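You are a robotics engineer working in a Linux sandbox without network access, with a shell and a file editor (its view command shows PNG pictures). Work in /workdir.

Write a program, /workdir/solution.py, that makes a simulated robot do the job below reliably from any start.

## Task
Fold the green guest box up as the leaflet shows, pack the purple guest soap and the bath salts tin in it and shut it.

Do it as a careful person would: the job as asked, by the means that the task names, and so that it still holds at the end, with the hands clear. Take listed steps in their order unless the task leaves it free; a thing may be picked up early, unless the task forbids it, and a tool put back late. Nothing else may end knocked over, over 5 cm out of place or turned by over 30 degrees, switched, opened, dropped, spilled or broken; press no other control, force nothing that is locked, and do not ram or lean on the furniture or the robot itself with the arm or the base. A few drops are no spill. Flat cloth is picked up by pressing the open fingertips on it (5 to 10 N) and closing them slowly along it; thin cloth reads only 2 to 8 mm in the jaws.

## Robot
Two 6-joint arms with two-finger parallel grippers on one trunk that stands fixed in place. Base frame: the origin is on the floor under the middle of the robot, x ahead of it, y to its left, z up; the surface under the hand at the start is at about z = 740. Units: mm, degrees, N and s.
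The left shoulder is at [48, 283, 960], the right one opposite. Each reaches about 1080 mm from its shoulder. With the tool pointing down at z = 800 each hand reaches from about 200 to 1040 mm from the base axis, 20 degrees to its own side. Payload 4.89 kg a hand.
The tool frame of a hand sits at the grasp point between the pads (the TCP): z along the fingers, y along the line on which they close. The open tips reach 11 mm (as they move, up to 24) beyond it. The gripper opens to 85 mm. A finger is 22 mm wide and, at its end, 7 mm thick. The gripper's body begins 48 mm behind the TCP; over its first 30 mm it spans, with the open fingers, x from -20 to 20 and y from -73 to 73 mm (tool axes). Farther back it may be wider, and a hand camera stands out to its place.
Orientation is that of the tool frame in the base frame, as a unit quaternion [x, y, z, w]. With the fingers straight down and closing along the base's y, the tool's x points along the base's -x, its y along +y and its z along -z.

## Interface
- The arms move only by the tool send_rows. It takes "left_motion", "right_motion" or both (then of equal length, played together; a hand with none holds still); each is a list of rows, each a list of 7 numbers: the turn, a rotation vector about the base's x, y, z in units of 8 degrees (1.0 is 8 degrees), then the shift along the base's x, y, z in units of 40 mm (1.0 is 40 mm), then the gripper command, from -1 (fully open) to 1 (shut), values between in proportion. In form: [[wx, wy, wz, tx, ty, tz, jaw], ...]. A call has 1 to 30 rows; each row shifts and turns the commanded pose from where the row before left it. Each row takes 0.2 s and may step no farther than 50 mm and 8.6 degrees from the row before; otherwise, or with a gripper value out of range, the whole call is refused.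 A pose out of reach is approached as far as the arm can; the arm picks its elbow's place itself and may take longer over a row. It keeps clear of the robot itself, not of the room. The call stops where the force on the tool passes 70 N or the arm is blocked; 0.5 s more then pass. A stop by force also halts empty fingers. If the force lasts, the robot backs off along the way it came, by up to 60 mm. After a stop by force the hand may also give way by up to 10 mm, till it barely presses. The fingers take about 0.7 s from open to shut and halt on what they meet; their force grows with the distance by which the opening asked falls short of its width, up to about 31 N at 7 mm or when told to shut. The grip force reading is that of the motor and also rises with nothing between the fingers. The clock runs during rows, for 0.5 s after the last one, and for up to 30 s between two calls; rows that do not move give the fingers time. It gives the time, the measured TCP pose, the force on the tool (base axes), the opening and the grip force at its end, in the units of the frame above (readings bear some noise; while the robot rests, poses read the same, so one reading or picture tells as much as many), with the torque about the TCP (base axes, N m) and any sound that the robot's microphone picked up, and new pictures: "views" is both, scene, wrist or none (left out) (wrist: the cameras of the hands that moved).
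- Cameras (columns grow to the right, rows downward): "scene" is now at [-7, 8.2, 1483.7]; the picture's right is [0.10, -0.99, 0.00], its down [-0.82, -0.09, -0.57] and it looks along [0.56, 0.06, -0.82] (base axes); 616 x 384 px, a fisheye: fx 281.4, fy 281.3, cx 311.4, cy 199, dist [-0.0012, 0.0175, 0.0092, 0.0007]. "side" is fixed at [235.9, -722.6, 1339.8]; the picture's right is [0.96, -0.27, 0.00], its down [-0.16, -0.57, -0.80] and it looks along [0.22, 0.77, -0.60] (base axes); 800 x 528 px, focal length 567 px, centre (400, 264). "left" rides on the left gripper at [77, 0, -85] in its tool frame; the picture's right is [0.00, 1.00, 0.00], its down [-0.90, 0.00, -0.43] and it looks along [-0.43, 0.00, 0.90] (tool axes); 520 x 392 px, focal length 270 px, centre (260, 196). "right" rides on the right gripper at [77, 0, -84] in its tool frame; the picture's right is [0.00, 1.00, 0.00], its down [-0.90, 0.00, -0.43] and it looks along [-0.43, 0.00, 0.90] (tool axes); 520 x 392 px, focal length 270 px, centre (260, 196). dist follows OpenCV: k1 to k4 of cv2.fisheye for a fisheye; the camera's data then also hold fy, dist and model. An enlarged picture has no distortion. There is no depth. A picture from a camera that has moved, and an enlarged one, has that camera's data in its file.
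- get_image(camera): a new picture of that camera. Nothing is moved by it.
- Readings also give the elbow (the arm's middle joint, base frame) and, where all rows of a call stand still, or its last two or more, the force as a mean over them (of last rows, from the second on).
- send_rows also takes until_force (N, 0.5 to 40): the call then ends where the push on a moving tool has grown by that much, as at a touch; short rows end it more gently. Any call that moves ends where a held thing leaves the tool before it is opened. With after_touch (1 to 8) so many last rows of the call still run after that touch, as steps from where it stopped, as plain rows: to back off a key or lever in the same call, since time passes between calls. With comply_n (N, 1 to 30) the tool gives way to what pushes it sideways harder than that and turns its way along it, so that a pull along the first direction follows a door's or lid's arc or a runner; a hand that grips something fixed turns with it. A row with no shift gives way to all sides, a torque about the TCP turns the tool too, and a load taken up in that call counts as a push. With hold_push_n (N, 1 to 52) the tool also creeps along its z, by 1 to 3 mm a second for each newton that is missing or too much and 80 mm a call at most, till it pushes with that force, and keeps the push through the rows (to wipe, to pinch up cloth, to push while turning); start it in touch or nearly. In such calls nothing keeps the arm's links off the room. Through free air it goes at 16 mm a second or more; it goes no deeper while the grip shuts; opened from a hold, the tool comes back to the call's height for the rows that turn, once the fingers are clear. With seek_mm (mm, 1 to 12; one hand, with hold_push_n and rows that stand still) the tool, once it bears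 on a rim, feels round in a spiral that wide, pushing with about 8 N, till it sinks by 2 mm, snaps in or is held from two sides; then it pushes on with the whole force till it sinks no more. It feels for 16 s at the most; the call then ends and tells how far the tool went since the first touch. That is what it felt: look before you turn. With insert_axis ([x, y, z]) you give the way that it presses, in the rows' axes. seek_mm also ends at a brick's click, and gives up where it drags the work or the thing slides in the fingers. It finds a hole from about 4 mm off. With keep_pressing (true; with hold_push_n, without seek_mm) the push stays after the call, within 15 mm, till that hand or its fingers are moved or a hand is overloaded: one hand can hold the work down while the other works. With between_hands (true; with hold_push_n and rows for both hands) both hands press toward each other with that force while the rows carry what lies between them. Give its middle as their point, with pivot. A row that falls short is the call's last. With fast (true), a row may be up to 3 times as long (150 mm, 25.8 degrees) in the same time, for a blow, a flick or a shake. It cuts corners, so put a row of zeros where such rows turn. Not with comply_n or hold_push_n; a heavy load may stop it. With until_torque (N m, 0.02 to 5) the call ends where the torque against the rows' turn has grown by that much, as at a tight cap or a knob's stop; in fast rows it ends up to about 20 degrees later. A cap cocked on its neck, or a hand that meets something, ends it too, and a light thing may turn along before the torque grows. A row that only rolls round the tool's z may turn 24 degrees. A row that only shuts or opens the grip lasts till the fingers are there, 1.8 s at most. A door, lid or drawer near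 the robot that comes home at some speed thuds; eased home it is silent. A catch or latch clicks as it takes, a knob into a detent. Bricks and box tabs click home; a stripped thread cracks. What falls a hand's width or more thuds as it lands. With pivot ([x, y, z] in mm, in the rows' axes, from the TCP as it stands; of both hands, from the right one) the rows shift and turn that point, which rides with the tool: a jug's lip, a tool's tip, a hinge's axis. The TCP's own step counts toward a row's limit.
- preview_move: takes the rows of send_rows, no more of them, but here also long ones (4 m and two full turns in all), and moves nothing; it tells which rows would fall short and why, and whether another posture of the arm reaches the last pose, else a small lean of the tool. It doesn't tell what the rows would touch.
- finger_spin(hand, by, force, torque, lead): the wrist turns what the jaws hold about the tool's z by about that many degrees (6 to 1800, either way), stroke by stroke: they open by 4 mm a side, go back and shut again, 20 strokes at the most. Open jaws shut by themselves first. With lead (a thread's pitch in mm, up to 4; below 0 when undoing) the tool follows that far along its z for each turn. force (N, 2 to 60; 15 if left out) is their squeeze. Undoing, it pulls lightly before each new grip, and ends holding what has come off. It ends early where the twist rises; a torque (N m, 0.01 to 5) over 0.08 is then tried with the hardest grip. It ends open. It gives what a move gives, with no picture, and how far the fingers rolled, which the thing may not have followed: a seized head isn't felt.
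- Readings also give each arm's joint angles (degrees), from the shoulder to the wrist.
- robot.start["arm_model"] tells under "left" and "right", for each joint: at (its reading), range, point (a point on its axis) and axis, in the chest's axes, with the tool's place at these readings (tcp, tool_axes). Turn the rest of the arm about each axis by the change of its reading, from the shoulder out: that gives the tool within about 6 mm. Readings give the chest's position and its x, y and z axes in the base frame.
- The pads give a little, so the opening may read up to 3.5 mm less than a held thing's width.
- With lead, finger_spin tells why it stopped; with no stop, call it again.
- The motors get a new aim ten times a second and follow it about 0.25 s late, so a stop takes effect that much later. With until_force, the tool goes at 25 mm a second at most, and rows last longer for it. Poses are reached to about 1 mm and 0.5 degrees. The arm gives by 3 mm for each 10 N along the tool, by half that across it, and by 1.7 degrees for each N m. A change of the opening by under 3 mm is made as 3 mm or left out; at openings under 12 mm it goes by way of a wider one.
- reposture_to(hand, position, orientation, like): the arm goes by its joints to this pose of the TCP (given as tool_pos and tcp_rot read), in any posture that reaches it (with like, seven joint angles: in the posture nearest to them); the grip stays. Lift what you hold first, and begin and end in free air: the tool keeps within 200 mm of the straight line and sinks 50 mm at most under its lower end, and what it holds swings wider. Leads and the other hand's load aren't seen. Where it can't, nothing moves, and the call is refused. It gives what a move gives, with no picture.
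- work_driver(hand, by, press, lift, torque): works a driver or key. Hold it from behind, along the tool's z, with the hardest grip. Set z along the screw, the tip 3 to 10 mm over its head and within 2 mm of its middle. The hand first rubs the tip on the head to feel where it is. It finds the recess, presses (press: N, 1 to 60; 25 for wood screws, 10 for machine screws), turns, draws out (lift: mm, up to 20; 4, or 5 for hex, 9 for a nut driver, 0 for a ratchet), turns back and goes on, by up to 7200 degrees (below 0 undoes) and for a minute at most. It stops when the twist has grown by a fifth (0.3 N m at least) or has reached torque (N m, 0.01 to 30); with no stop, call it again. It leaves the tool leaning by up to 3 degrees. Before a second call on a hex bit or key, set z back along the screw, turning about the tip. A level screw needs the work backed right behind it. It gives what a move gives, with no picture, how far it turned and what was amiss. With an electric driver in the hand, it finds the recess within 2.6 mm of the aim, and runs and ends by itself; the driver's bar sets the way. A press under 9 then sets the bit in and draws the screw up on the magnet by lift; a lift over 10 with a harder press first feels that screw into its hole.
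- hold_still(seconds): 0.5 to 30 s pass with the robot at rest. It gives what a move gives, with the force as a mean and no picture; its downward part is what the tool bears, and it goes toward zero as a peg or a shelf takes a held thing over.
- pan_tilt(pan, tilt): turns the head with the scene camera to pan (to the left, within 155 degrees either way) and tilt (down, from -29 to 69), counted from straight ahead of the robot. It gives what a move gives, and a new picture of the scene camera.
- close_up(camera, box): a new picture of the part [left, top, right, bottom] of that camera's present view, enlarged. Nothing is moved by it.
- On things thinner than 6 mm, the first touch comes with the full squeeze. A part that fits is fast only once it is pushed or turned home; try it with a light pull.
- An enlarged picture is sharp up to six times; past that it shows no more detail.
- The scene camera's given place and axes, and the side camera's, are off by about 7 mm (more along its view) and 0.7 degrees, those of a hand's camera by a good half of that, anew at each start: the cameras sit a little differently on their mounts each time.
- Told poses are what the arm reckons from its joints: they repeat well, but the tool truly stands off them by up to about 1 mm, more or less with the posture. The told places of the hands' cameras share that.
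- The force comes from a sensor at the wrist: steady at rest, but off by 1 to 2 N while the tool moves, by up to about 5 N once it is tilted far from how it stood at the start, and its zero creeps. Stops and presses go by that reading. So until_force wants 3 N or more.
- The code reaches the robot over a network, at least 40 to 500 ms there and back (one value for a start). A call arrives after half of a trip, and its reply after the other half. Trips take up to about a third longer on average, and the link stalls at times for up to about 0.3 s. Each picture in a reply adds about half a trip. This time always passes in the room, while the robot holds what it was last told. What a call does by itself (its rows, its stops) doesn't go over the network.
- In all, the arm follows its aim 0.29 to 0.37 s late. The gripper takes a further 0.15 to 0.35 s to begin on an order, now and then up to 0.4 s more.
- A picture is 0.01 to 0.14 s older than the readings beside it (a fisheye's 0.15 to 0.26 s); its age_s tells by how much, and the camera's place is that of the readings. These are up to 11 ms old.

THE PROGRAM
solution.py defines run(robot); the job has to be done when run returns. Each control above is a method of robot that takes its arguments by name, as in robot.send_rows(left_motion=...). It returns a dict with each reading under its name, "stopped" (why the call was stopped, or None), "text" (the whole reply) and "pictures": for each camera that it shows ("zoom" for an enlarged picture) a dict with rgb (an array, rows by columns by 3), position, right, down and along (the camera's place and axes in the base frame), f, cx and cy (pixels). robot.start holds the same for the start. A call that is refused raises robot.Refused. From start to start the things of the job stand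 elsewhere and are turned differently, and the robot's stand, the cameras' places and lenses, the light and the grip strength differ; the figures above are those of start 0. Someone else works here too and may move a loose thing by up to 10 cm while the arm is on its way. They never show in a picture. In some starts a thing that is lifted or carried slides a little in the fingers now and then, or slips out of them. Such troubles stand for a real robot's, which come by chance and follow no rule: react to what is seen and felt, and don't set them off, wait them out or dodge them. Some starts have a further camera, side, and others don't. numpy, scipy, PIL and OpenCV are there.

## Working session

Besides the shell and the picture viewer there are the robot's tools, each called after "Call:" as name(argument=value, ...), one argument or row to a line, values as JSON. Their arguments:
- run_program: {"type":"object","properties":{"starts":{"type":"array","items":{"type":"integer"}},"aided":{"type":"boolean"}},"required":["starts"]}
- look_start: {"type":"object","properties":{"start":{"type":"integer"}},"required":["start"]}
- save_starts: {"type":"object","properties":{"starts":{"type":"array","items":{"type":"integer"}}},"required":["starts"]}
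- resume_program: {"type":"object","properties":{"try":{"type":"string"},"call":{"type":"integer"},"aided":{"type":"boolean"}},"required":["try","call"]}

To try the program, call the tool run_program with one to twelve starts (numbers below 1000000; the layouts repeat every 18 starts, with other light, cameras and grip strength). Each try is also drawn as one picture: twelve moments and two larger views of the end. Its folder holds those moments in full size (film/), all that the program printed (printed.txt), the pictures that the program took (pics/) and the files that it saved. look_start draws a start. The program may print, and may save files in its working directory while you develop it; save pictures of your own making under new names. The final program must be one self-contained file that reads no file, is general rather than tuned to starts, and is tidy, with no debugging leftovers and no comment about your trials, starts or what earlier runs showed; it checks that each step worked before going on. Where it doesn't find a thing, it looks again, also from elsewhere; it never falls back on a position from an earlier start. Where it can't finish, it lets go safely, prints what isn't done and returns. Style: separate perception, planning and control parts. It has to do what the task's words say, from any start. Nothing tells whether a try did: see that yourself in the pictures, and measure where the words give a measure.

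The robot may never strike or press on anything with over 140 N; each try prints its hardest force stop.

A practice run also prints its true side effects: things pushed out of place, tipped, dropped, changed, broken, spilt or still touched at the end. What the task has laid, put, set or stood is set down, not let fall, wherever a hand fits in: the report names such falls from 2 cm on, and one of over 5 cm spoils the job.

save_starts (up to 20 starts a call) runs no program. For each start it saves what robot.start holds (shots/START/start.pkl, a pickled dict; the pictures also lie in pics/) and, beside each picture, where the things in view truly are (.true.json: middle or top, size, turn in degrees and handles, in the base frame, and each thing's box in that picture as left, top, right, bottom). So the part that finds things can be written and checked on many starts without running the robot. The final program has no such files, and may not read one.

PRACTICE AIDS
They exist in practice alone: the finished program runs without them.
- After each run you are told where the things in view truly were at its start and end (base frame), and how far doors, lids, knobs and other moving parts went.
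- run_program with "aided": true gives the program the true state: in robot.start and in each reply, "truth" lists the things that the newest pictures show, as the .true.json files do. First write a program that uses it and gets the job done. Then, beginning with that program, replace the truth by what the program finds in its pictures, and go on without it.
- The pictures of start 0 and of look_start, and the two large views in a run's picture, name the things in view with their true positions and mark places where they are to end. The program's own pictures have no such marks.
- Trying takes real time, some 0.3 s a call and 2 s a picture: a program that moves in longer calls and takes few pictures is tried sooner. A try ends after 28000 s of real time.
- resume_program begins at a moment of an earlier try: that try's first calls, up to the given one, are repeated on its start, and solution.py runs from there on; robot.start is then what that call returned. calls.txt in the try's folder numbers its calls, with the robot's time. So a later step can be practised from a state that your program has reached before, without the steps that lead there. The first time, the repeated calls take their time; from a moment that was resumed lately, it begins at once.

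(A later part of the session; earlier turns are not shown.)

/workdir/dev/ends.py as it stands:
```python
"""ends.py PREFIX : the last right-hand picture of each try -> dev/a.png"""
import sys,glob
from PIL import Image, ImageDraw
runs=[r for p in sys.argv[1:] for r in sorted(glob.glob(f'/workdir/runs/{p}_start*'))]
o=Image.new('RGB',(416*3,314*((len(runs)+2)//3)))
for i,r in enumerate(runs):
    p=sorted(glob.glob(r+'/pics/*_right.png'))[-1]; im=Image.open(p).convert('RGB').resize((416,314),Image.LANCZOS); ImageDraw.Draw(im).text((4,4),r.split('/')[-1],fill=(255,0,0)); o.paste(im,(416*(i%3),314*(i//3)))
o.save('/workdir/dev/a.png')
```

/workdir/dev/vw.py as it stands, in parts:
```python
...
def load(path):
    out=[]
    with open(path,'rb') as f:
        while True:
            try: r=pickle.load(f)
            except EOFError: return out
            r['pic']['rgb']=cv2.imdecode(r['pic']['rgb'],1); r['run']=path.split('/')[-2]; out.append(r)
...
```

View /workdir/dev/a.png

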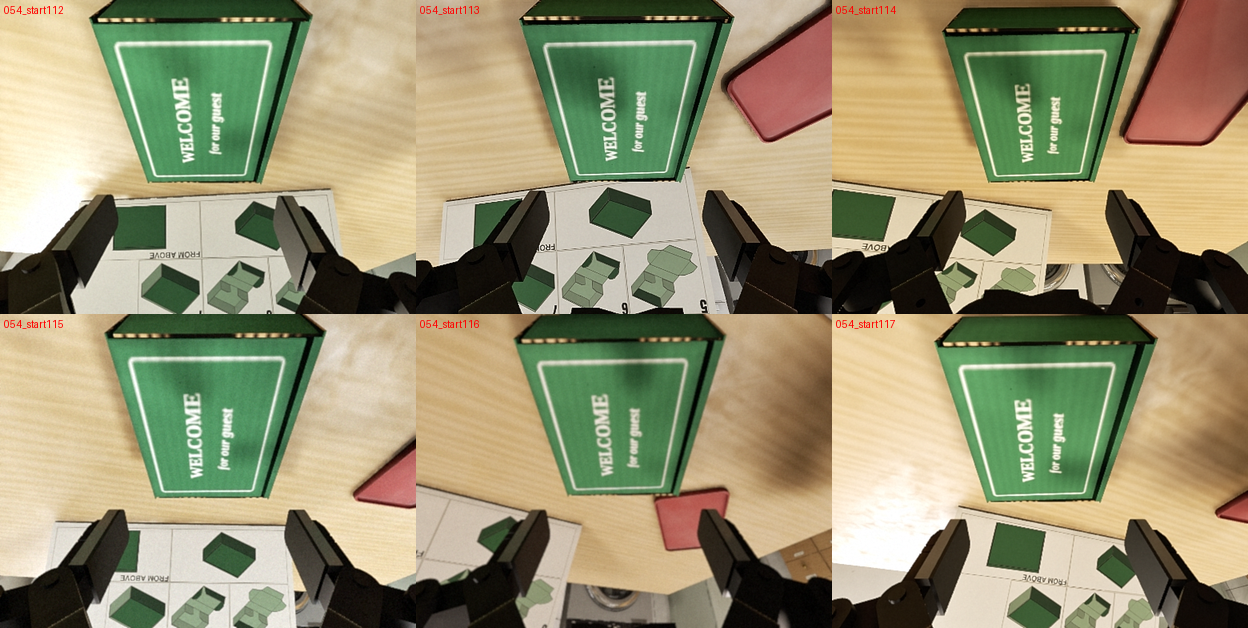

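```bash
cd /workdir; python3 - <<'EOF'
from PIL import Image, ImageDraw
r='runs/054_start114/pics/'; ns=['320','322','324','333','335','337','342','349']
o=Image.new('RGB',(390*4,294*2))
for i,n in enumerate(ns):
    im=Image.open(r+n+'_left.png').convert('RGB').resize((390,294),Image.LANCZOS); ImageDraw.Draw(im).text((4,4),n,fill=(255,0,0)); o.paste(im,(390*(i%4),294*(i//4)))
o.save('dev/a.png')
EOF
sed -n '278,308p' runs/054_start114/calls.txt | tr '\n' ';'; for n in 322 324 333 335 337; do python3 -c "
import json;print($n,json.load(open('runs/054_start114/pics/${n}_left.json'))['position'])"; done
for r in runs/05[34]_start*; do echo -n "$r left pictures after the last right-hand fold: "; ls $r/pics | grep png | sed 's/.png//; s/^[0-9]*_//' | cut -c1 | tr -d '\n' | grep -o 'l*rr$' | tr -cd l | wc -c; done
```

```text
278 513.0 s get_image;279 514.9 s send_rows;280 514.9 s get_image;281 516.5 s send_rows;282 516.6 s get_image;283 517.8 s send_rows;284 520.4 s send_rows;285 522.5 s send_rows;286 523.5 s send_rows;287 526.2 s send_rows;288 528.1 s send_rows;289 531.1 s send_rows;290 531.2 s get_image;291 533.1 s send_rows;292 533.2 s get_image;293 534.8 s send_rows;294 534.9 s get_image;295 536.1 s send_rows;296 538.7 s send_rows;297 540.8 s send_rows;298 543.4 s send_rows;299 543.4 s get_image;300 545.1 s send_rows;301 546.3 s send_rows;302 548.2 s send_rows;303 550.7 s send_rows;304 551.8 s send_rows;305 551.9 s get_image;306 552.5 s get_image;307 555.7 s send_rows;308 555.8 s get_image;322 [296.8, 80.7, 1006.0]
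324 [328.8, 77.3, 923.4]
333 [289.8, -88.2, 949.7]
335 [296.9, 81.3, 1006.9]
337 [250.8, 75.4, 923.2]
runs/053_start106 left pictures after the last right-hand fold: 11
runs/053_start107 left pictures after the last right-hand fold: 11
runs/053_start108 left pictures after the last right-hand fold: 14
runs/053_start109 left pictures after the last right-hand fold: 11
runs/053_start110 left pictures after the last right-hand fold: 11
runs/053_start111 left pictures after the last right-hand fold: 11
runs/054_start112 left pictures after the last right-hand fold: 11
runs/054_start113 left pictures after the last right-hand fold: 11
runs/054_start114 left pictures after the last right-hand fold: 17
runs/054_start115 left pictures after the last right-hand fold: 11
runs/054_start116 left pictures after the last right-hand fold: 11
runs/054_start117 left pictures after the last right-hand fold: 11
```

View /workdir/dev/a.png

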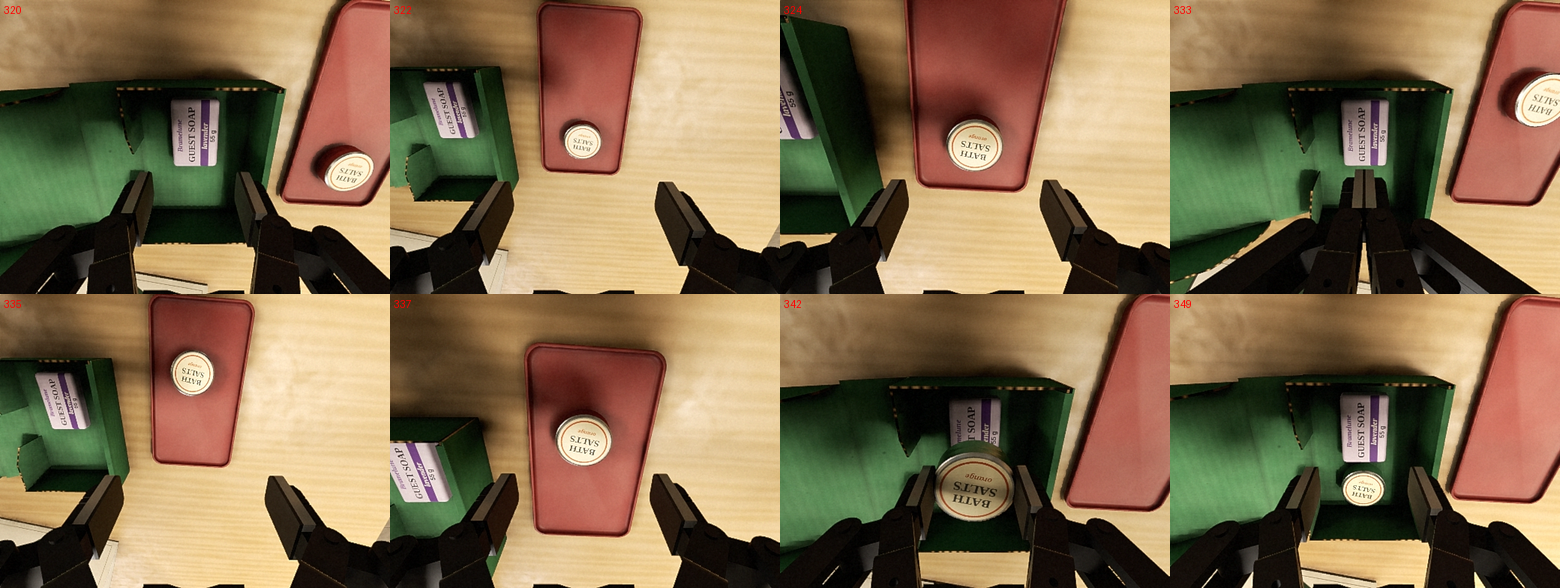

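```bash
cd /workdir; python3 - <<'EOF'
from PIL import Image, ImageDraw
import glob
ps=sorted(glob.glob('runs/053_start108/pics/*_left.png'))[-14:-2]
o=Image.new('RGB',(360*4,271*3))
for i,p in enumerate(ps):
    im=Image.open(p).convert('RGB').resize((360,271),Image.LANCZOS); ImageDraw.Draw(im).text((4,4),p.split('/')[-1],fill=(255,0,0)); o.paste(im,(360*(i%4),271*(i//4)))
o.save('dev/a.png')
EOF
```

```text
(no output)
```

View /workdir/dev/a.png

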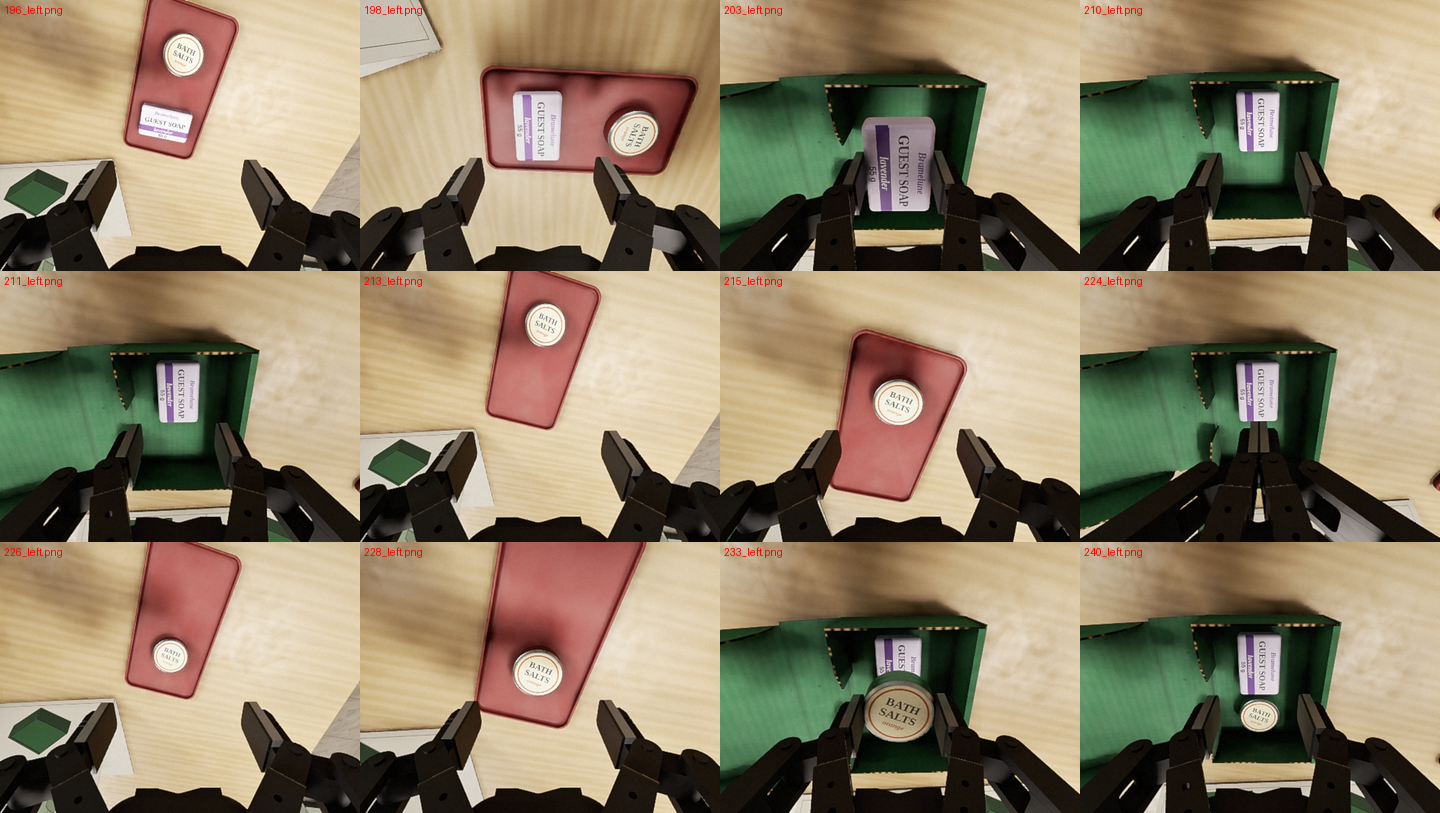

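```bash
cd /workdir; cmp solution.py backup/solution_053.py && echo same
```

```text
same
```

Call:
run_program(
  starts=[118,119,120,121,122,123],
  aided=false,
)

```text
start 118: the program ran to its end; ended at 431 s after 206 calls; force stops 0; side effects: none; picture: runs/055_start118/film.png
truly, at the start (base frame, mm): green guest box middle [365.0, -28.0, 741.0], turned 165.0 degrees; purple guest soap middle [472.0, 342.0, 754.0], turned 154.0 degrees; green guest box inside top [365.0, -30.0, 742.0], turned 165.0 degrees; bath salts tin middle [426.0, 257.0, 754.0], turned 143.0 degrees; guest box leaflet middle [676.0, -108.0, 873.0], turned -99.0 degrees; green guest box left side middle [470.0, -56.0, 741.0], turned to -0.0 degrees (shut 90.0, open 0.0); green guest box left back ear middle [447.0, -142.0, 741.0], turned to 0.0 degrees (shut 90.0, open 0.0); green guest box left front ear middle [492.0, 30.0, 741.0], turned to -0.0 degrees (shut 90.0, open 0.0); green guest box left lid wing middle [414.0, -225.0, 741.0], turned to 0.0 degrees (shut 90.0, open 0.0); green guest box back wall middle [342.0, -115.0, 741.0], turned to -0.0 degrees (shut 90.0, open 0.0); green guest box front wall middle [388.0, 58.0, 741.0], turned to -0.0 degrees (shut 90.0, open 0.0); green guest box wall top middle [395.0, 86.0, 741.0], turned to -0.0 degrees (shut 90.0, open 0.0); green guest box lid middle [320.0, -197.0, 741.0], turned to -0.0 degrees (shut 90.0, open 0.0); green guest box inner wall middle [403.0, 114.0, 741.0], turned to -0.0 degrees (shut 90.0, open 0.0); green guest box right side middle [261.0, -1.0, 741.0], turned to -0.0 degrees (shut 90.0, open 0.0); green guest box lid flap middle [299.0, -276.0, 741.0], turned to -0.0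 degrees (shut 90.0, open 0.0)
truly, at the end (base frame, mm): green guest box middle [367.0, 22.0, 741.0], turned -177.0 degrees; purple guest soap middle [340.0, 18.0, 751.0], turned -176.0 degrees; green guest box inside top [368.0, 20.0, 742.0], turned -177.0 degrees; bath salts tin middle [407.0, 21.0, 752.0], turned 143.0 degrees; red soap tray middle [449.0, 299.0, 745.0], turned 151.0 degrees; green guest box wall top middle [364.0, 82.0, 795.0], turned to 89.6 degrees (shut 90.0, open 0.0); green guest box left front ear middle [415.0, 84.0, 767.0], turned to 89.6 degrees (shut 90.0, open 0.0); green guest box front wall middle [364.0, 84.0, 768.0], turned to 89.5 degrees (shut 90.0, open 0.0); green guest box inner wall middle [364.0, 79.0, 768.0], turned to 89.7 degrees (shut 90.0, open 0.0); green guest box lid flap middle [364.0, 75.0, 771.0], turned to 86.9 degrees (shut 90.0, open 0.0); green guest box right front ear middle [313.0, 78.0, 767.0], turned to 89.6 degrees (shut 90.0, open 0.0); green guest box lid middle [368.0, 16.0, 794.0], turned to 92.9 degrees (shut 90.0, open 0.0); green guest box left lid wing middle [443.0, 24.0, 774.0], turned to 94.8 degrees (shut 90.0, open 0.0); green guest box left side middle [448.0, 26.0, 768.0], turned to 91.3 degrees (shut 90.0, open 0.0); green guest box right lid wing middle [292.0, 14.0, 774.0], turned to 94.9 degrees (shut 90.0, open 0.0); green guest box right side middle [287.0, 17.0, 768.0], turned to 91.3 degrees (shut 90.0, open 0.0)
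truly, parts that move: green guest box left side turns from 90 (shut) to 0 (open) degrees: -0 at the start, -0 to 91.6 on the way, 91.3 at the end; green guest box left back ear turns from 90 (shut) to 0 (open) degrees: 0 at the start, -0.1 to 103.1 on the way, 89.9 at the end; green guest box left front ear turns from 90 (shut) to 0 (open) degrees: -0 at the start, -0.1 to 90.1 on the way, 89.6 at the end; green guest box left lid wing turns from 90 (shut) to 0 (open) degrees: 0 at the start, 0 to 95.5 on the way, 94.8 at the end; green guest box back wall turns from 90 (shut) to 0 (open) degrees: -0 at the start, -0.1 to 87.8 on the way, 87.8 at the end; green guest box front wall turns from 90 (shut) to 0 (open) degrees: -0 at the start, -0 to 90.6 on the way, 89.5 at the end; green guest box wall top turns from 90 (shut) to 0 (open) degrees: -0 at the start, -0 to 90.8 on the way, 89.6 at the end; green guest box lid turns from 90 (shut) to 0 (open) degrees: -0 at the start, -0.2 to 92.9 on the way, 92.9 at the end
The box is folded, packed and shut.

start 119: the program ran to its end; ended at 487 s after 222 calls; force stops 0; side effects: none; picture: runs/055_start119/film.png
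truly, at the start (base frame, mm): green guest box middle [429.0, -29.0, 741.0], turned 153.0 degrees; purple guest soap middle [479.0, 272.0, 754.0], turned 81.0 degrees; green guest box inside top [429.0, -30.0, 742.0], turned 153.0 degrees; bath salts tin middle [385.0, 292.0, 754.0], turned 70.0 degrees; guest box leaflet middle [742.0, -35.0, 873.0], turned -86.0 degrees; green guest box left front ear middle [566.0, 2.0, 741.0], turned to -0.0 degrees (shut 90.0, open 0.0); green guest box left side middle [526.0, -78.0, 741.0], turned to -0.0 degrees (shut 90.0, open 0.0); green guest box left back ear middle [486.0, -156.0, 741.0], turned to 0.0 degrees (shut 90.0, open 0.0); red soap tray middle [432.0, 282.0, 745.0], turned 78.0 degrees; green guest box front wall middle [470.0, 51.0, 741.0], turned to -0.0 degrees (shut 90.0, open 0.0); green guest box wall top middle [483.0, 77.0, 741.0], turned to -0.0 degrees (shut 90.0, open 0.0); green guest box inner wall middle [496.0, 103.0, 741.0], turned to -0.0 degrees (shut 90.0, open 0.0); green guest box left lid wing middle [437.0, -232.0, 741.0], turned to 0.0 degrees (shut 90.0, open 0.0); green guest box back wall middle [389.0, -109.0, 741.0], turned to -0.0 degrees (shut 90.0, open 0.0); green guest box lid middle [351.0, -185.0, 741.0], turned to -0.0 degrees (shut 90.0, open 0.0); green guest box right front ear middle [373.0, 99.0, 741.0], turned to -0.0 degrees (shut 90.0, open 0.0)
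truly, at the end (base frame, mm): green guest box middle [445.0, -35.0, 741.0], turned 173.0 degrees; purple guest soap middle [418.0, -35.0, 751.0], turned -7.0 degrees; green guest box inside top [445.0, -36.0, 742.0], turned 173.0 degrees; bath salts tin middle [486.0, -43.0, 752.0], turned 72.0 degrees; red soap tray middle [432.0, 282.0, 745.0], turned 78.0 degrees; green guest box wall top middle [452.0, 24.0, 795.0], turned to 89.6 degrees (shut 90.0, open 0.0); green guest box right front ear middle [402.0, 31.0, 767.0], turned to 89.6 degrees (shut 90.0, open 0.0); green guest box front wall middle [453.0, 27.0, 768.0], turned to 89.5 degrees (shut 90.0, open 0.0); green guest box inner wall middle [452.0, 22.0, 768.0], turned to 89.6 degrees (shut 90.0, open 0.0); green guest box lid flap middle [452.0, 18.0, 768.0], turned to 85.9 degrees (shut 90.0, open 0.0); green guest box left front ear middle [503.0, 18.0, 767.0], turned to 89.6 degrees (shut 90.0, open 0.0); green guest box lid middle [444.0, -41.0, 793.0], turned to 94.0 degrees (shut 90.0, open 0.0); green guest box right lid wing middle [369.0, -29.0, 773.0], turned to 94.9 degrees (shut 90.0, open 0.0); green guest box right side middle [365.0, -25.0, 768.0], turned to 91.3 degrees (shut 90.0, open 0.0)
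truly, parts that move: green guest box left front ear turns from 90 (shut) to 0 (open) degrees: -0 at the start, -0.2 to 90.1 on the way, 89.6 at the end; green guest box left side turns from 90 (shut) to 0 (open) degrees: -0 at the start, -0 to 91.6 on the way, 91.3 at the end; green guest box left back ear turns from 90 (shut) to 0 (open) degrees: 0 at the start, -0.2 to 104.1 on the way, 89.9 at the end; green guest box front wall turns from 90 (shut) to 0 (open) degrees: -0 at the start, -0 to 90.5 on the way, 89.5 at the end; green guest box wall top turns from 90 (shut) to 0 (open) degrees: -0 at the start, -0 to 90.9 on the way, 89.6 at the end; green guest box inner wall turns from 90 (shut) to 0 (open) degrees: -0 at the start, -0 to 131.8 on the way, 89.6 at the end; green guest box left lid wing turns from 90 (shut) to 0 (open) degrees: 0 at the start, 0 to 95.5 on the way, 94.8 at the end; green guest box back wall turns from 90 (shut) to 0 (open) degrees: -0 at the start, -0 to 87.9 on the way, 87.9 at the end
The box is folded, packed and shut.

start 120: the program ran to its end; ended at 511 s after 246 calls; force stops 0; side effects: none; picture: runs/055_start120/film.png
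truly, at the start (base frame, mm): green guest box middle [346.0, -151.0, 741.0], turned 175.0 degrees; purple guest soap middle [497.0, 175.0, 754.0], turned 109.0 degrees; green guest box inside top [346.0, -152.0, 742.0], turned 175.0 degrees; bath salts tin middle [405.0, 148.0, 754.0], turned 98.0 degrees; guest box leaflet middle [669.0, -200.0, 873.0], turned -94.0 degrees; green guest box left side middle [453.0, -159.0, 741.0], turned to -0.0 degrees (shut 90.0, open 0.0); green guest box left back ear middle [446.0, -248.0, 741.0], turned to 0.0 degrees (shut 90.0, open 0.0); green guest box left front ear middle [460.0, -71.0, 741.0], turned to -0.0 degrees (shut 90.0, open 0.0); green guest box left lid wing middle [429.0, -336.0, 741.0], turned to 0.0 degrees (shut 90.0, open 0.0); green guest box back wall middle [339.0, -240.0, 741.0], turned to -0.0 degrees (shut 90.0, open 0.0); green guest box front wall middle [353.0, -62.0, 741.0], turned to -0.0 degrees (shut 90.0, open 0.0); green guest box lid middle [332.0, -325.0, 741.0], turned to -0.0 degrees (shut 90.0, open 0.0); green guest box wall top middle [355.0, -32.0, 741.0], turned to -0.0 degrees (shut 90.0, open 0.0); red soap tray middle [451.0, 161.0, 745.0], turned 106.0 degrees; green guest box inner wall middle [357.0, -4.0, 741.0], turned to -0.0 degrees (shut 90.0, open 0.0); green guest box lid flap middle [325.0, -406.0, 741.0], turned to -0.0 degrees (shut 90.0, open 0.0)
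truly, at the end (base frame, mm): green guest box middle [427.0, -56.0, 741.0], turned 175.0 degrees; purple guest soap middle [399.0, -57.0, 751.0], turned 174.0 degrees; green guest box inside top [427.0, -57.0, 742.0], turned 175.0 degrees; bath salts tin middle [466.0, -61.0, 752.0], turned 97.0 degrees; red soap tray middle [451.0, 161.0, 745.0], turned 106.0 degrees; green guest box wall top middle [433.0, 4.0, 795.0], turned to 91.3 degrees (shut 90.0, open 0.0); green guest box front wall middle [433.0, 7.0, 768.0], turned to 89.5 degrees (shut 90.0, open 0.0); green guest box right front ear middle [382.0, 9.0, 767.0], turned to 89.6 degrees (shut 90.0, open 0.0); green guest box inner wall middle [433.0, 1.0, 768.0], turned to 87.9 degrees (shut 90.0, open 0.0); green guest box lid flap middle [432.0, -2.0, 768.0], turned to 85.7 degrees (shut 90.0, open 0.0); green guest box left front ear middle [484.0, 0.0, 768.0], turned to 89.6 degrees (shut 90.0, open 0.0)
truly, parts that move: green guest box left side turns from 90 (shut) to 0 (open) degrees: -0 at the start, -0 to 91.6 on the way, 90.2 at the end; green guest box left back ear turns from 90 (shut) to 0 (open) degrees: 0 at the start, -0.2 to 103.3 on the way, 89.7 at the end; green guest box left front ear turns from 90 (shut) to 0 (open) degrees: -0 at the start, -0.2 to 162.8 on the way, 89.6 at the end; green guest box left lid wing turns from 90 (shut) to 0 (open) degrees: 0 at the start, 0 to 95.6 on the way, 94.7 at the end; green guest box back wall turns from 90 (shut) to 0 (open) degrees: -0 at the start, -0.1 to 87.9 on the way, 87.9 at the end; green guest box front wall turns from 90 (shut) to 0 (open) degrees: -0 at the start, -0 to 90.5 on the way, 89.5 at the end; green guest box lid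 turns from 90 (shut) to 0 (open) degrees: -0 at the start, -0.2 to 94.2 on the way, 94.2 at the end; green guest box wall top turns from 90 (shut) to 0 (open) degrees: -0 at the start, -0 to 92.6 on the way, 91.3 at the end
The box is folded, packed and shut.

start 121: the program ran to its end; ended at 540 s after 248 calls; force stops 0; side effects: none; picture: runs/055_start121/film.png
truly, at the start (base frame, mm): green guest box middle [401.0, -231.0, 741.0], turned 173.0 degrees; purple guest soap middle [523.0, 93.0, 754.0], turned 128.0 degrees; green guest box inside top [401.0, -232.0, 742.0], turned 173.0 degrees; bath salts tin middle [443.0, 39.0, 754.0], turned 117.0 degrees; red soap tray middle [483.0, 66.0, 745.0], turned 125.0 degrees; green guest box left back ear middle [498.0, -331.0, 741.0], turned to 0.0 degrees (shut 90.0, open 0.0); green guest box left lid wing middle [477.0, -419.0, 741.0], turned to 0.0 degrees (shut 90.0, open 0.0); green guest box back wall middle [391.0, -319.0, 741.0], turned to -0.0 degrees (shut 90.0, open 0.0); green guest box lid middle [380.0, -404.0, 741.0], turned to -0.0 degrees (shut 90.0, open 0.0); guest box leaflet middle [726.0, -344.0, 873.0], turned -100.0 degrees; green guest box left side middle [509.0, -244.0, 741.0], turned to -0.0 degrees (shut 90.0, open 0.0); green guest box lid flap middle [371.0, -485.0, 741.0], turned to -0.0 degrees (shut 90.0, open 0.0); green guest box right lid wing middle [283.0, -395.0, 741.0], turned to 0.0 degrees (shut 90.0, open 0.0); green guest box right back ear middle [284.0, -306.0, 741.0], turned to 0.0 degrees (shut 90.0, open 0.0); green guest box left front ear middle [519.0, -155.0, 741.0], turned to -0.0 degrees (shut 90.0, open 0.0); green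 guest box front wall middle [412.0, -142.0, 741.0], turned to -0.0 degrees (shut 90.0, open 0.0)
truly, at the end (base frame, mm): green guest box middle [391.0, -176.0, 741.0], turned -157.0 degrees; purple guest soap middle [367.0, -190.0, 751.0], turned -157.0 degrees; green guest box inside top [391.0, -177.0, 742.0], turned -157.0 degrees; bath salts tin middle [428.0, -164.0, 752.0], turned 117.0 degrees; green guest box right back ear middle [366.0, -252.0, 768.0], turned to 89.5 degrees (shut 90.0, open 0.0); red soap tray middle [483.0, 66.0, 745.0], turned 125.0 degrees; green guest box back wall middle [415.0, -234.0, 768.0], turned to 87.9 degrees (shut 90.0, open 0.0); guest box leaflet middle [726.0, -344.0, 873.0], turned -100.0 degrees; green guest box left back ear middle [462.0, -211.0, 767.0], turned to 90.0 degrees (shut 90.0, open 0.0); green guest box lid middle [393.0, -181.0, 793.0], turned to 93.6 degrees (shut 90.0, open 0.0); green guest box right lid wing middle [322.0, -208.0, 773.0], turned to 94.7 degrees (shut 90.0, open 0.0); green guest box right side middle [316.0, -207.0, 768.0], turned to 90.4 degrees (shut 90.0, open 0.0)
truly, parts that move: green guest box left back ear turns from 90 (shut) to 0 (open) degrees: 0 at the start, -0.2 to 172 on the way, 90 at the end; green guest box left lid wing turns from 90 (shut) to 0 (open) degrees: 0 at the start, 0 to 95.5 on the way, 95.1 at the end; green guest box back wall turns from 90 (shut) to 0 (open) degrees: -0 at the start, -0 to 87.9 on the way, 87.9 at the end; green guest box lid turns from 90 (shut) to 0 (open) degrees: -0 at the start, -0.2 to 93.6 on the way, 93.6 at the end; green guest box left side turns from 90 (shut) to 0 (open) degrees: -0 at the start, -0 to 91.6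 on the way, 91.3 at the end; green guest box lid flap turns from 90 (shut) to 0 (open) degrees: -0 at the start, -0 to 102.8 on the way, 86.3 at the end; green guest box right lid wing turns from 90 (shut) to 0 (open) degrees: 0 at the start, 0 to 95.5 on the way, 94.7 at the end; green guest box right back ear turns from 90 (shut) to 0 (open) degrees: 0 at the start, -0.1 to 106.8 on the way, 89.5 at the end
The box is folded, packed and shut.

start 122: the program ran to its end; ended at 520 s after 220 calls; force stops 0; side effects: none; picture: runs/055_start122/film.png
truly, at the start (base frame, mm): green guest box middle [392.0, -32.0, 741.0], turned 179.0 degrees; purple guest soap middle [337.0, 328.0, 754.0], turned -126.0 degrees; green guest box inside top [391.0, -33.0, 742.0], turned 179.0 degrees; bath salts tin middle [411.0, 268.0, 754.0], turned -137.0 degrees; guest box leaflet middle [687.0, -75.0, 873.0], turned -81.0 degrees; red soap tray middle [374.0, 298.0, 745.0], turned -129.0 degrees; green guest box left side middle [500.0, -34.0, 741.0], turned to -0.0 degrees (shut 90.0, open 0.0); green guest box left front ear middle [501.0, 55.0, 741.0], turned to -0.0 degrees (shut 90.0, open 0.0); green guest box left back ear middle [497.0, -123.0, 741.0], turned to 0.0 degrees (shut 90.0, open 0.0); green guest box front wall middle [393.0, 58.0, 741.0], turned to -0.0 degrees (shut 90.0, open 0.0); green guest box inner wall middle [395.0, 116.0, 741.0], turned to -0.0 degrees (shut 90.0, open 0.0); green guest box wall top middle [394.0, 87.0, 741.0], turned to -0.0 degrees (shut 90.0, open 0.0); green guest box back wall middle [390.0, -121.0, 741.0], turned to -0.0 degrees (shut 90.0, open 0.0); green guest box left lid wing middle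 [485.0, -212.0, 741.0], turned to 0.0 degrees (shut 90.0, open 0.0); green guest box lid middle [388.0, -206.0, 741.0], turned to -0.0 degrees (shut 90.0, open 0.0); green guest box right side middle [283.0, -29.0, 741.0], turned to -0.0 degrees (shut 90.0, open 0.0)
truly, at the end (base frame, mm): green guest box middle [408.0, -13.0, 741.0], turned -180.0 degrees; purple guest soap middle [379.0, -16.0, 751.0], turned -180.0 degrees; green guest box inside top [408.0, -15.0, 742.0], turned -180.0 degrees; bath salts tin middle [448.0, -17.0, 752.0], turned -138.0 degrees; red soap tray middle [374.0, 298.0, 745.0], turned -129.0 degrees; green guest box wall top middle [408.0, 47.0, 795.0], turned to 89.9 degrees (shut 90.0, open 0.0); green guest box front wall middle [408.0, 49.0, 768.0], turned to 89.5 degrees (shut 90.0, open 0.0); green guest box left front ear middle [459.0, 47.0, 767.0], turned to 89.6 degrees (shut 90.0, open 0.0); green guest box inner wall middle [408.0, 44.0, 768.0], turned to 89.3 degrees (shut 90.0, open 0.0); green guest box lid flap middle [408.0, 40.0, 770.0], turned to 86.9 degrees (shut 90.0, open 0.0); green guest box right front ear middle [356.0, 46.0, 767.0], turned to 89.6 degrees (shut 90.0, open 0.0); green guest box lid middle [408.0, -19.0, 794.0], turned to 93.0 degrees (shut 90.0, open 0.0); green guest box left lid wing middle [484.0, -16.0, 774.0], turned to 95.3 degrees (shut 90.0, open 0.0); green guest box left side middle [488.0, -13.0, 768.0], turned to 91.3 degrees (shut 90.0, open 0.0); green guest box right lid wing middle [332.0, -17.0, 774.0], turned to 95.2 degrees (shut 90.0, open 0.0); green guest box right side middle [327.0, -14.0, 768.0], turned to 91.3 degrees (shut 90.0, open 0.0)
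truly, parts that move: green guest box left side turns from 90 (shut) to 0 (open) degrees: -0 at the start, -0 to 91.6 on the way, 91.3 at the end; green guest box left front ear turns from 90 (shut) to 0 (open) degrees: -0 at the start, -0.2 to 163.4 on the way, 89.6 at the end; green guest box left back ear turns from 90 (shut) to 0 (open) degrees: 0 at the start, -0.2 to 171.8 on the way, 90.3 at the end; green guest box front wall turns from 90 (shut) to 0 (open) degrees: -0 at the start, -0 to 90.6 on the way, 89.5 at the end; green guest box inner wall turns from 90 (shut) to 0 (open) degrees: -0 at the start, -0 to 132.6 on the way, 89.3 at the end; green guest box wall top turns from 90 (shut) to 0 (open) degrees: -0 at the start, -0 to 91.4 on the way, 89.9 at the end; green guest box back wall turns from 90 (shut) to 0 (open) degrees: -0 at the start, -0.1 to 87.8 on the way, 87.8 at the end; green guest box left lid wing turns from 90 (shut) to 0 (open) degrees: 0 at the start, 0 to 95.5 on the way, 95.3 at the end
The box is folded, packed and shut.

start 123: the program ran to its end; ended at 463 s after 219 calls; force stops 0; side effects: none; picture: runs/055_start123/film.png
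truly, at the start (base frame, mm): green guest box middle [400.0, -30.0, 741.0], turned -180.0 degrees; purple guest soap middle [318.0, 254.0, 754.0], turned -18.0 degrees; green guest box inside top [400.0, -31.0, 742.0], turned -180.0 degrees; bath salts tin middle [352.0, 343.0, 754.0], turned -29.0 degrees; guest box leaflet middle [688.0, -119.0, 873.0], turned -87.0 degrees; green guest box left side middle [508.0, -30.0, 741.0], turned to -0.0 degrees (shut 90.0, open 0.0); green guest box left front ear middle [508.0, 59.0, 741.0], turned to -0.0 degrees (shut 90.0, open 0.0); green guest box left back ear middle [508.0, -118.0, 741.0], turned to 0.0 degrees (shut 90.0, open 0.0); green guest box front wall middle [400.0, 59.0, 741.0], turned to -0.0 degrees (shut 90.0, open 0.0); green guest box wall top middle [400.0, 89.0, 741.0], turned to -0.0 degrees (shut 90.0, open 0.0); green guest box back wall middle [400.0, -119.0, 741.0], turned to -0.0 degrees (shut 90.0, open 0.0); red soap tray middle [335.0, 298.0, 745.0], turned -21.0 degrees; green guest box left lid wing middle [498.0, -208.0, 741.0], turned to 0.0 degrees (shut 90.0, open 0.0); green guest box inner wall middle [400.0, 118.0, 741.0], turned to -0.0 degrees (shut 90.0, open 0.0); green guest box lid middle [400.0, -205.0, 741.0], turned to -0.0 degrees (shut 90.0, open 0.0); green guest box right side middle [292.0, -30.0, 741.0], turned to -0.0 degrees (shut 90.0, open 0.0)
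truly, at the end (base frame, mm): green guest box middle [427.0, -31.0, 741.0], turned 176.0 degrees; purple guest soap middle [398.0, -31.0, 751.0], turned -4.0 degrees; green guest box inside top [427.0, -32.0, 742.0], turned 176.0 degrees; bath salts tin middle [468.0, -36.0, 752.0], turned -34.0 degrees; red soap tray middle [335.0, 298.0, 745.0], turned -21.0 degrees; green guest box wall top middle [432.0, 29.0, 795.0], turned to 88.9 degrees (shut 90.0, open 0.0); green guest box front wall middle [432.0, 31.0, 768.0], turned to 89.5 degrees (shut 90.0, open 0.0); green guest box right front ear middle [381.0, 32.0, 767.0], turned to 89.6 degrees (shut 90.0, open 0.0); green guest box inner wall middle [431.0, 26.0, 768.0], turned to 90.4 degrees (shut 90.0, open 0.0); green guest box lid flap middle [431.0, 23.0, 771.0], turned to 87.2 degrees (shut 90.0, open 0.0); green guest box left front ear middle [483.0, 25.0, 767.0], turned to 89.6 degrees (shut 90.0, open 0.0); green guest box lid middle [427.0, -37.0, 794.0], turned to 92.7 degrees (shut 90.0, open 0.0); green guest box right lid wing middle [352.0, -28.0, 774.0], turned to 94.7 degrees (shut 90.0, open 0.0); green guest box right side middle [347.0, -25.0, 768.0], turned to 91.3 degrees (shut 90.0, open 0.0)
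truly, parts that move: green guest box left side turns from 90 (shut) to 0 (open) degrees: -0 at the start, -0 to 91.6 on the way, 90.7 at the end; green guest box left front ear turns from 90 (shut) to 0 (open) degrees: -0 at the start, -0.2 to 161.6 on the way, 89.6 at the end; green guest box left back ear turns from 90 (shut) to 0 (open) degrees: 0 at the start, -0.2 to 103.9 on the way, 89.8 at the end; green guest box front wall turns from 90 (shut) to 0 (open) degrees: -0 at the start, -0 to 90.6 on the way, 89.5 at the end; green guest box wall top turns from 90 (shut) to 0 (open) degrees: -0 at the start, -0 to 90.1 on the way, 88.9 at the end; green guest box back wall turns from 90 (shut) to 0 (open) degrees: -0 at the start, -0.1 to 87.8 on the way, 87.8 at the end; green guest box left lid wing turns from 90 (shut) to 0 (open) degrees: 0 at the start, 0 to 95.5 on the way, 94.7 at the end; green guest box inner wall turns from 90 (shut) to 0 (open) degrees: -0 at the start, -0 to 132.8 on the way, 90.4 at the end
The box is folded, packed and shut.
```

```bash
cd /workdir
cmp solution.py backup/solution_053.py && cmp solution.py runs/055_start123/solution.py && echo "final = tested"
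grep -n -i -E "open\(|pickle|truth|DEV\b|debug|trial|start [0-9]|run [0-9]|TODO" solution.py; grep -n "print(" solution.py; grep -n "^\s*# " solution.py | grep -v "====" | cut -c1-140
for r in runs/055_start*; do echo -n "$r packing pictures: "; ls $r/pics | grep png | sed 's/.png//; s/^[0-9]*_//' | cut -c1 | tr -d '\n' | grep -o 'l*rr$' | tr -cd l | wc -c; done; python3 dev/ends.py 055
```

```text
final = tested
1685:            print(f'Gave up {name}: {trouble}. Not done: ' + ', '.join(name for name, _ in steps[index:]) + '.')
1688:    print('The box is folded, packed and shut.')
18:# Geometry
119:# The box
271:# Perception
593:# Planning: paths in the box's frame, and where on the table the box has to lie for them
715:    # The wings have to rest past upright, or they land on the sides' top edges.
718:    # The flap is left springy: it presses on the front wall, and that keeps the lid shut.
799:    # An inner wall that leans in already is taken between the fingers together with the front wall.
1034:# Control
1328:# The job
runs/055_start118 packing pictures: 11
runs/055_start119 packing pictures: 14
runs/055_start120 packing pictures: 11
runs/055_start121 packing pictures: 11
runs/055_start122 packing pictures: 11
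runs/055_start123 packing pictures: 11
```

View /workdir/dev/a.png

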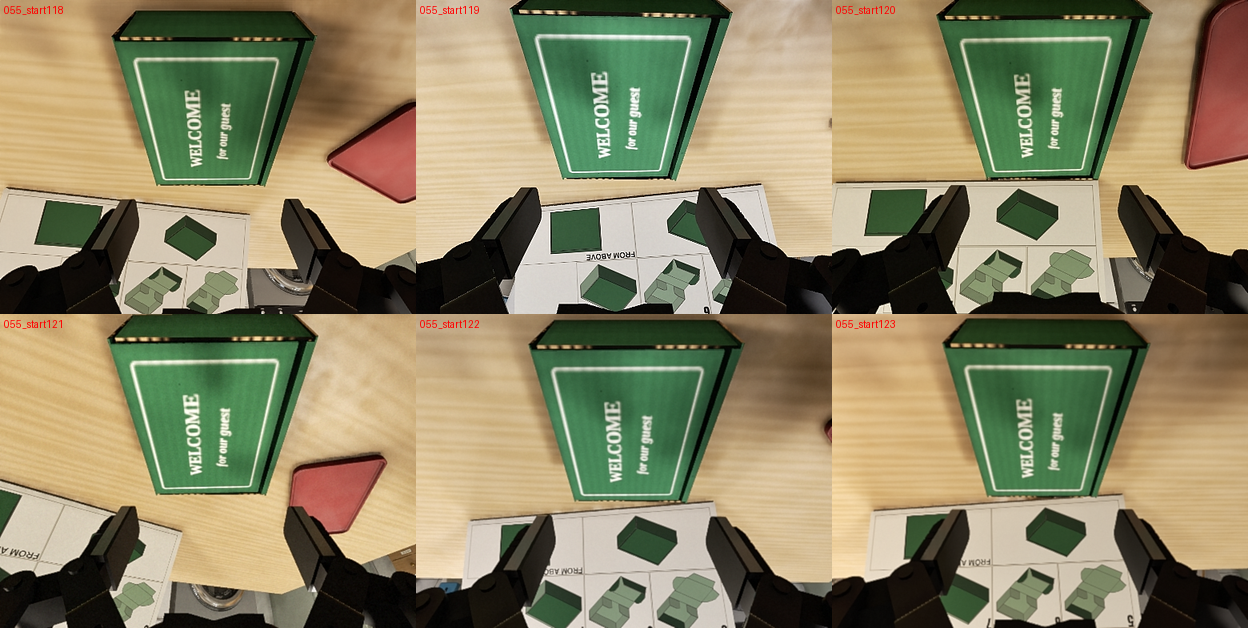

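```bash
cd /workdir && cmp solution.py backup/solution_053.py && echo same && wc -l solution.py && ls runs | tail -20 && cat runs/055_start119/printed.txt && ls runs/055_start119/pics | tail -30
```

```text
same
1688 solution.py
051_start105
052_start105
053_start106
053_start107
053_start108
053_start109
053_start110
053_start111
054_start112
054_start113
054_start114
054_start115
054_start116
054_start117
055_start118
055_start119
055_start120
055_start121
055_start122
055_start123
The box is folded, packed and shut.
198_left.json
198_left.png
203_left.json
203_left.png
210_left.json
210_left.png
211_left.json
211_left.png
213_left.json
213_left.png
215_left.json
215_left.png
225_left.json
225_left.png
227_left.json
227_left.png
229_left.json
229_left.png
234_left.json
234_left.png
241_left.json
241_left.png
242_left.json
242_left.png
244_left.json
244_left.png
248_right.json
248_right.png
260_right.json
260_right.png
```

```bash
cd /workdir && python3 - <<'E'
import glob
from PIL import Image, ImageDraw
fs=sorted(glob.glob('runs/055_start119/pics/*_left.png'))[-14:-2]
W,H=520,392
sheet=Image.new('RGB',(W*4,H*3))
for i,f in enumerate(fs):
    im=Image.open(f).convert('RGB').resize((W,H))
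    ImageDraw.Draw(im).text((5,5),f.split('/')[-1],fill=(255,255,0))
    sheet.paste(im,((i%4)*W,(i//4)*H))
sheet.save('/tmp/sheet119.png')
print(fs)
E
```

```text
['runs/055_start119/pics/196_left.png', 'runs/055_start119/pics/198_left.png', 'runs/055_start119/pics/203_left.png', 'runs/055_start119/pics/210_left.png', 'runs/055_start119/pics/211_left.png', 'runs/055_start119/pics/213_left.png', 'runs/055_start119/pics/215_left.png', 'runs/055_start119/pics/225_left.png', 'runs/055_start119/pics/227_left.png', 'runs/055_start119/pics/229_left.png', 'runs/055_start119/pics/234_left.png', 'runs/055_start119/pics/241_left.png']
```

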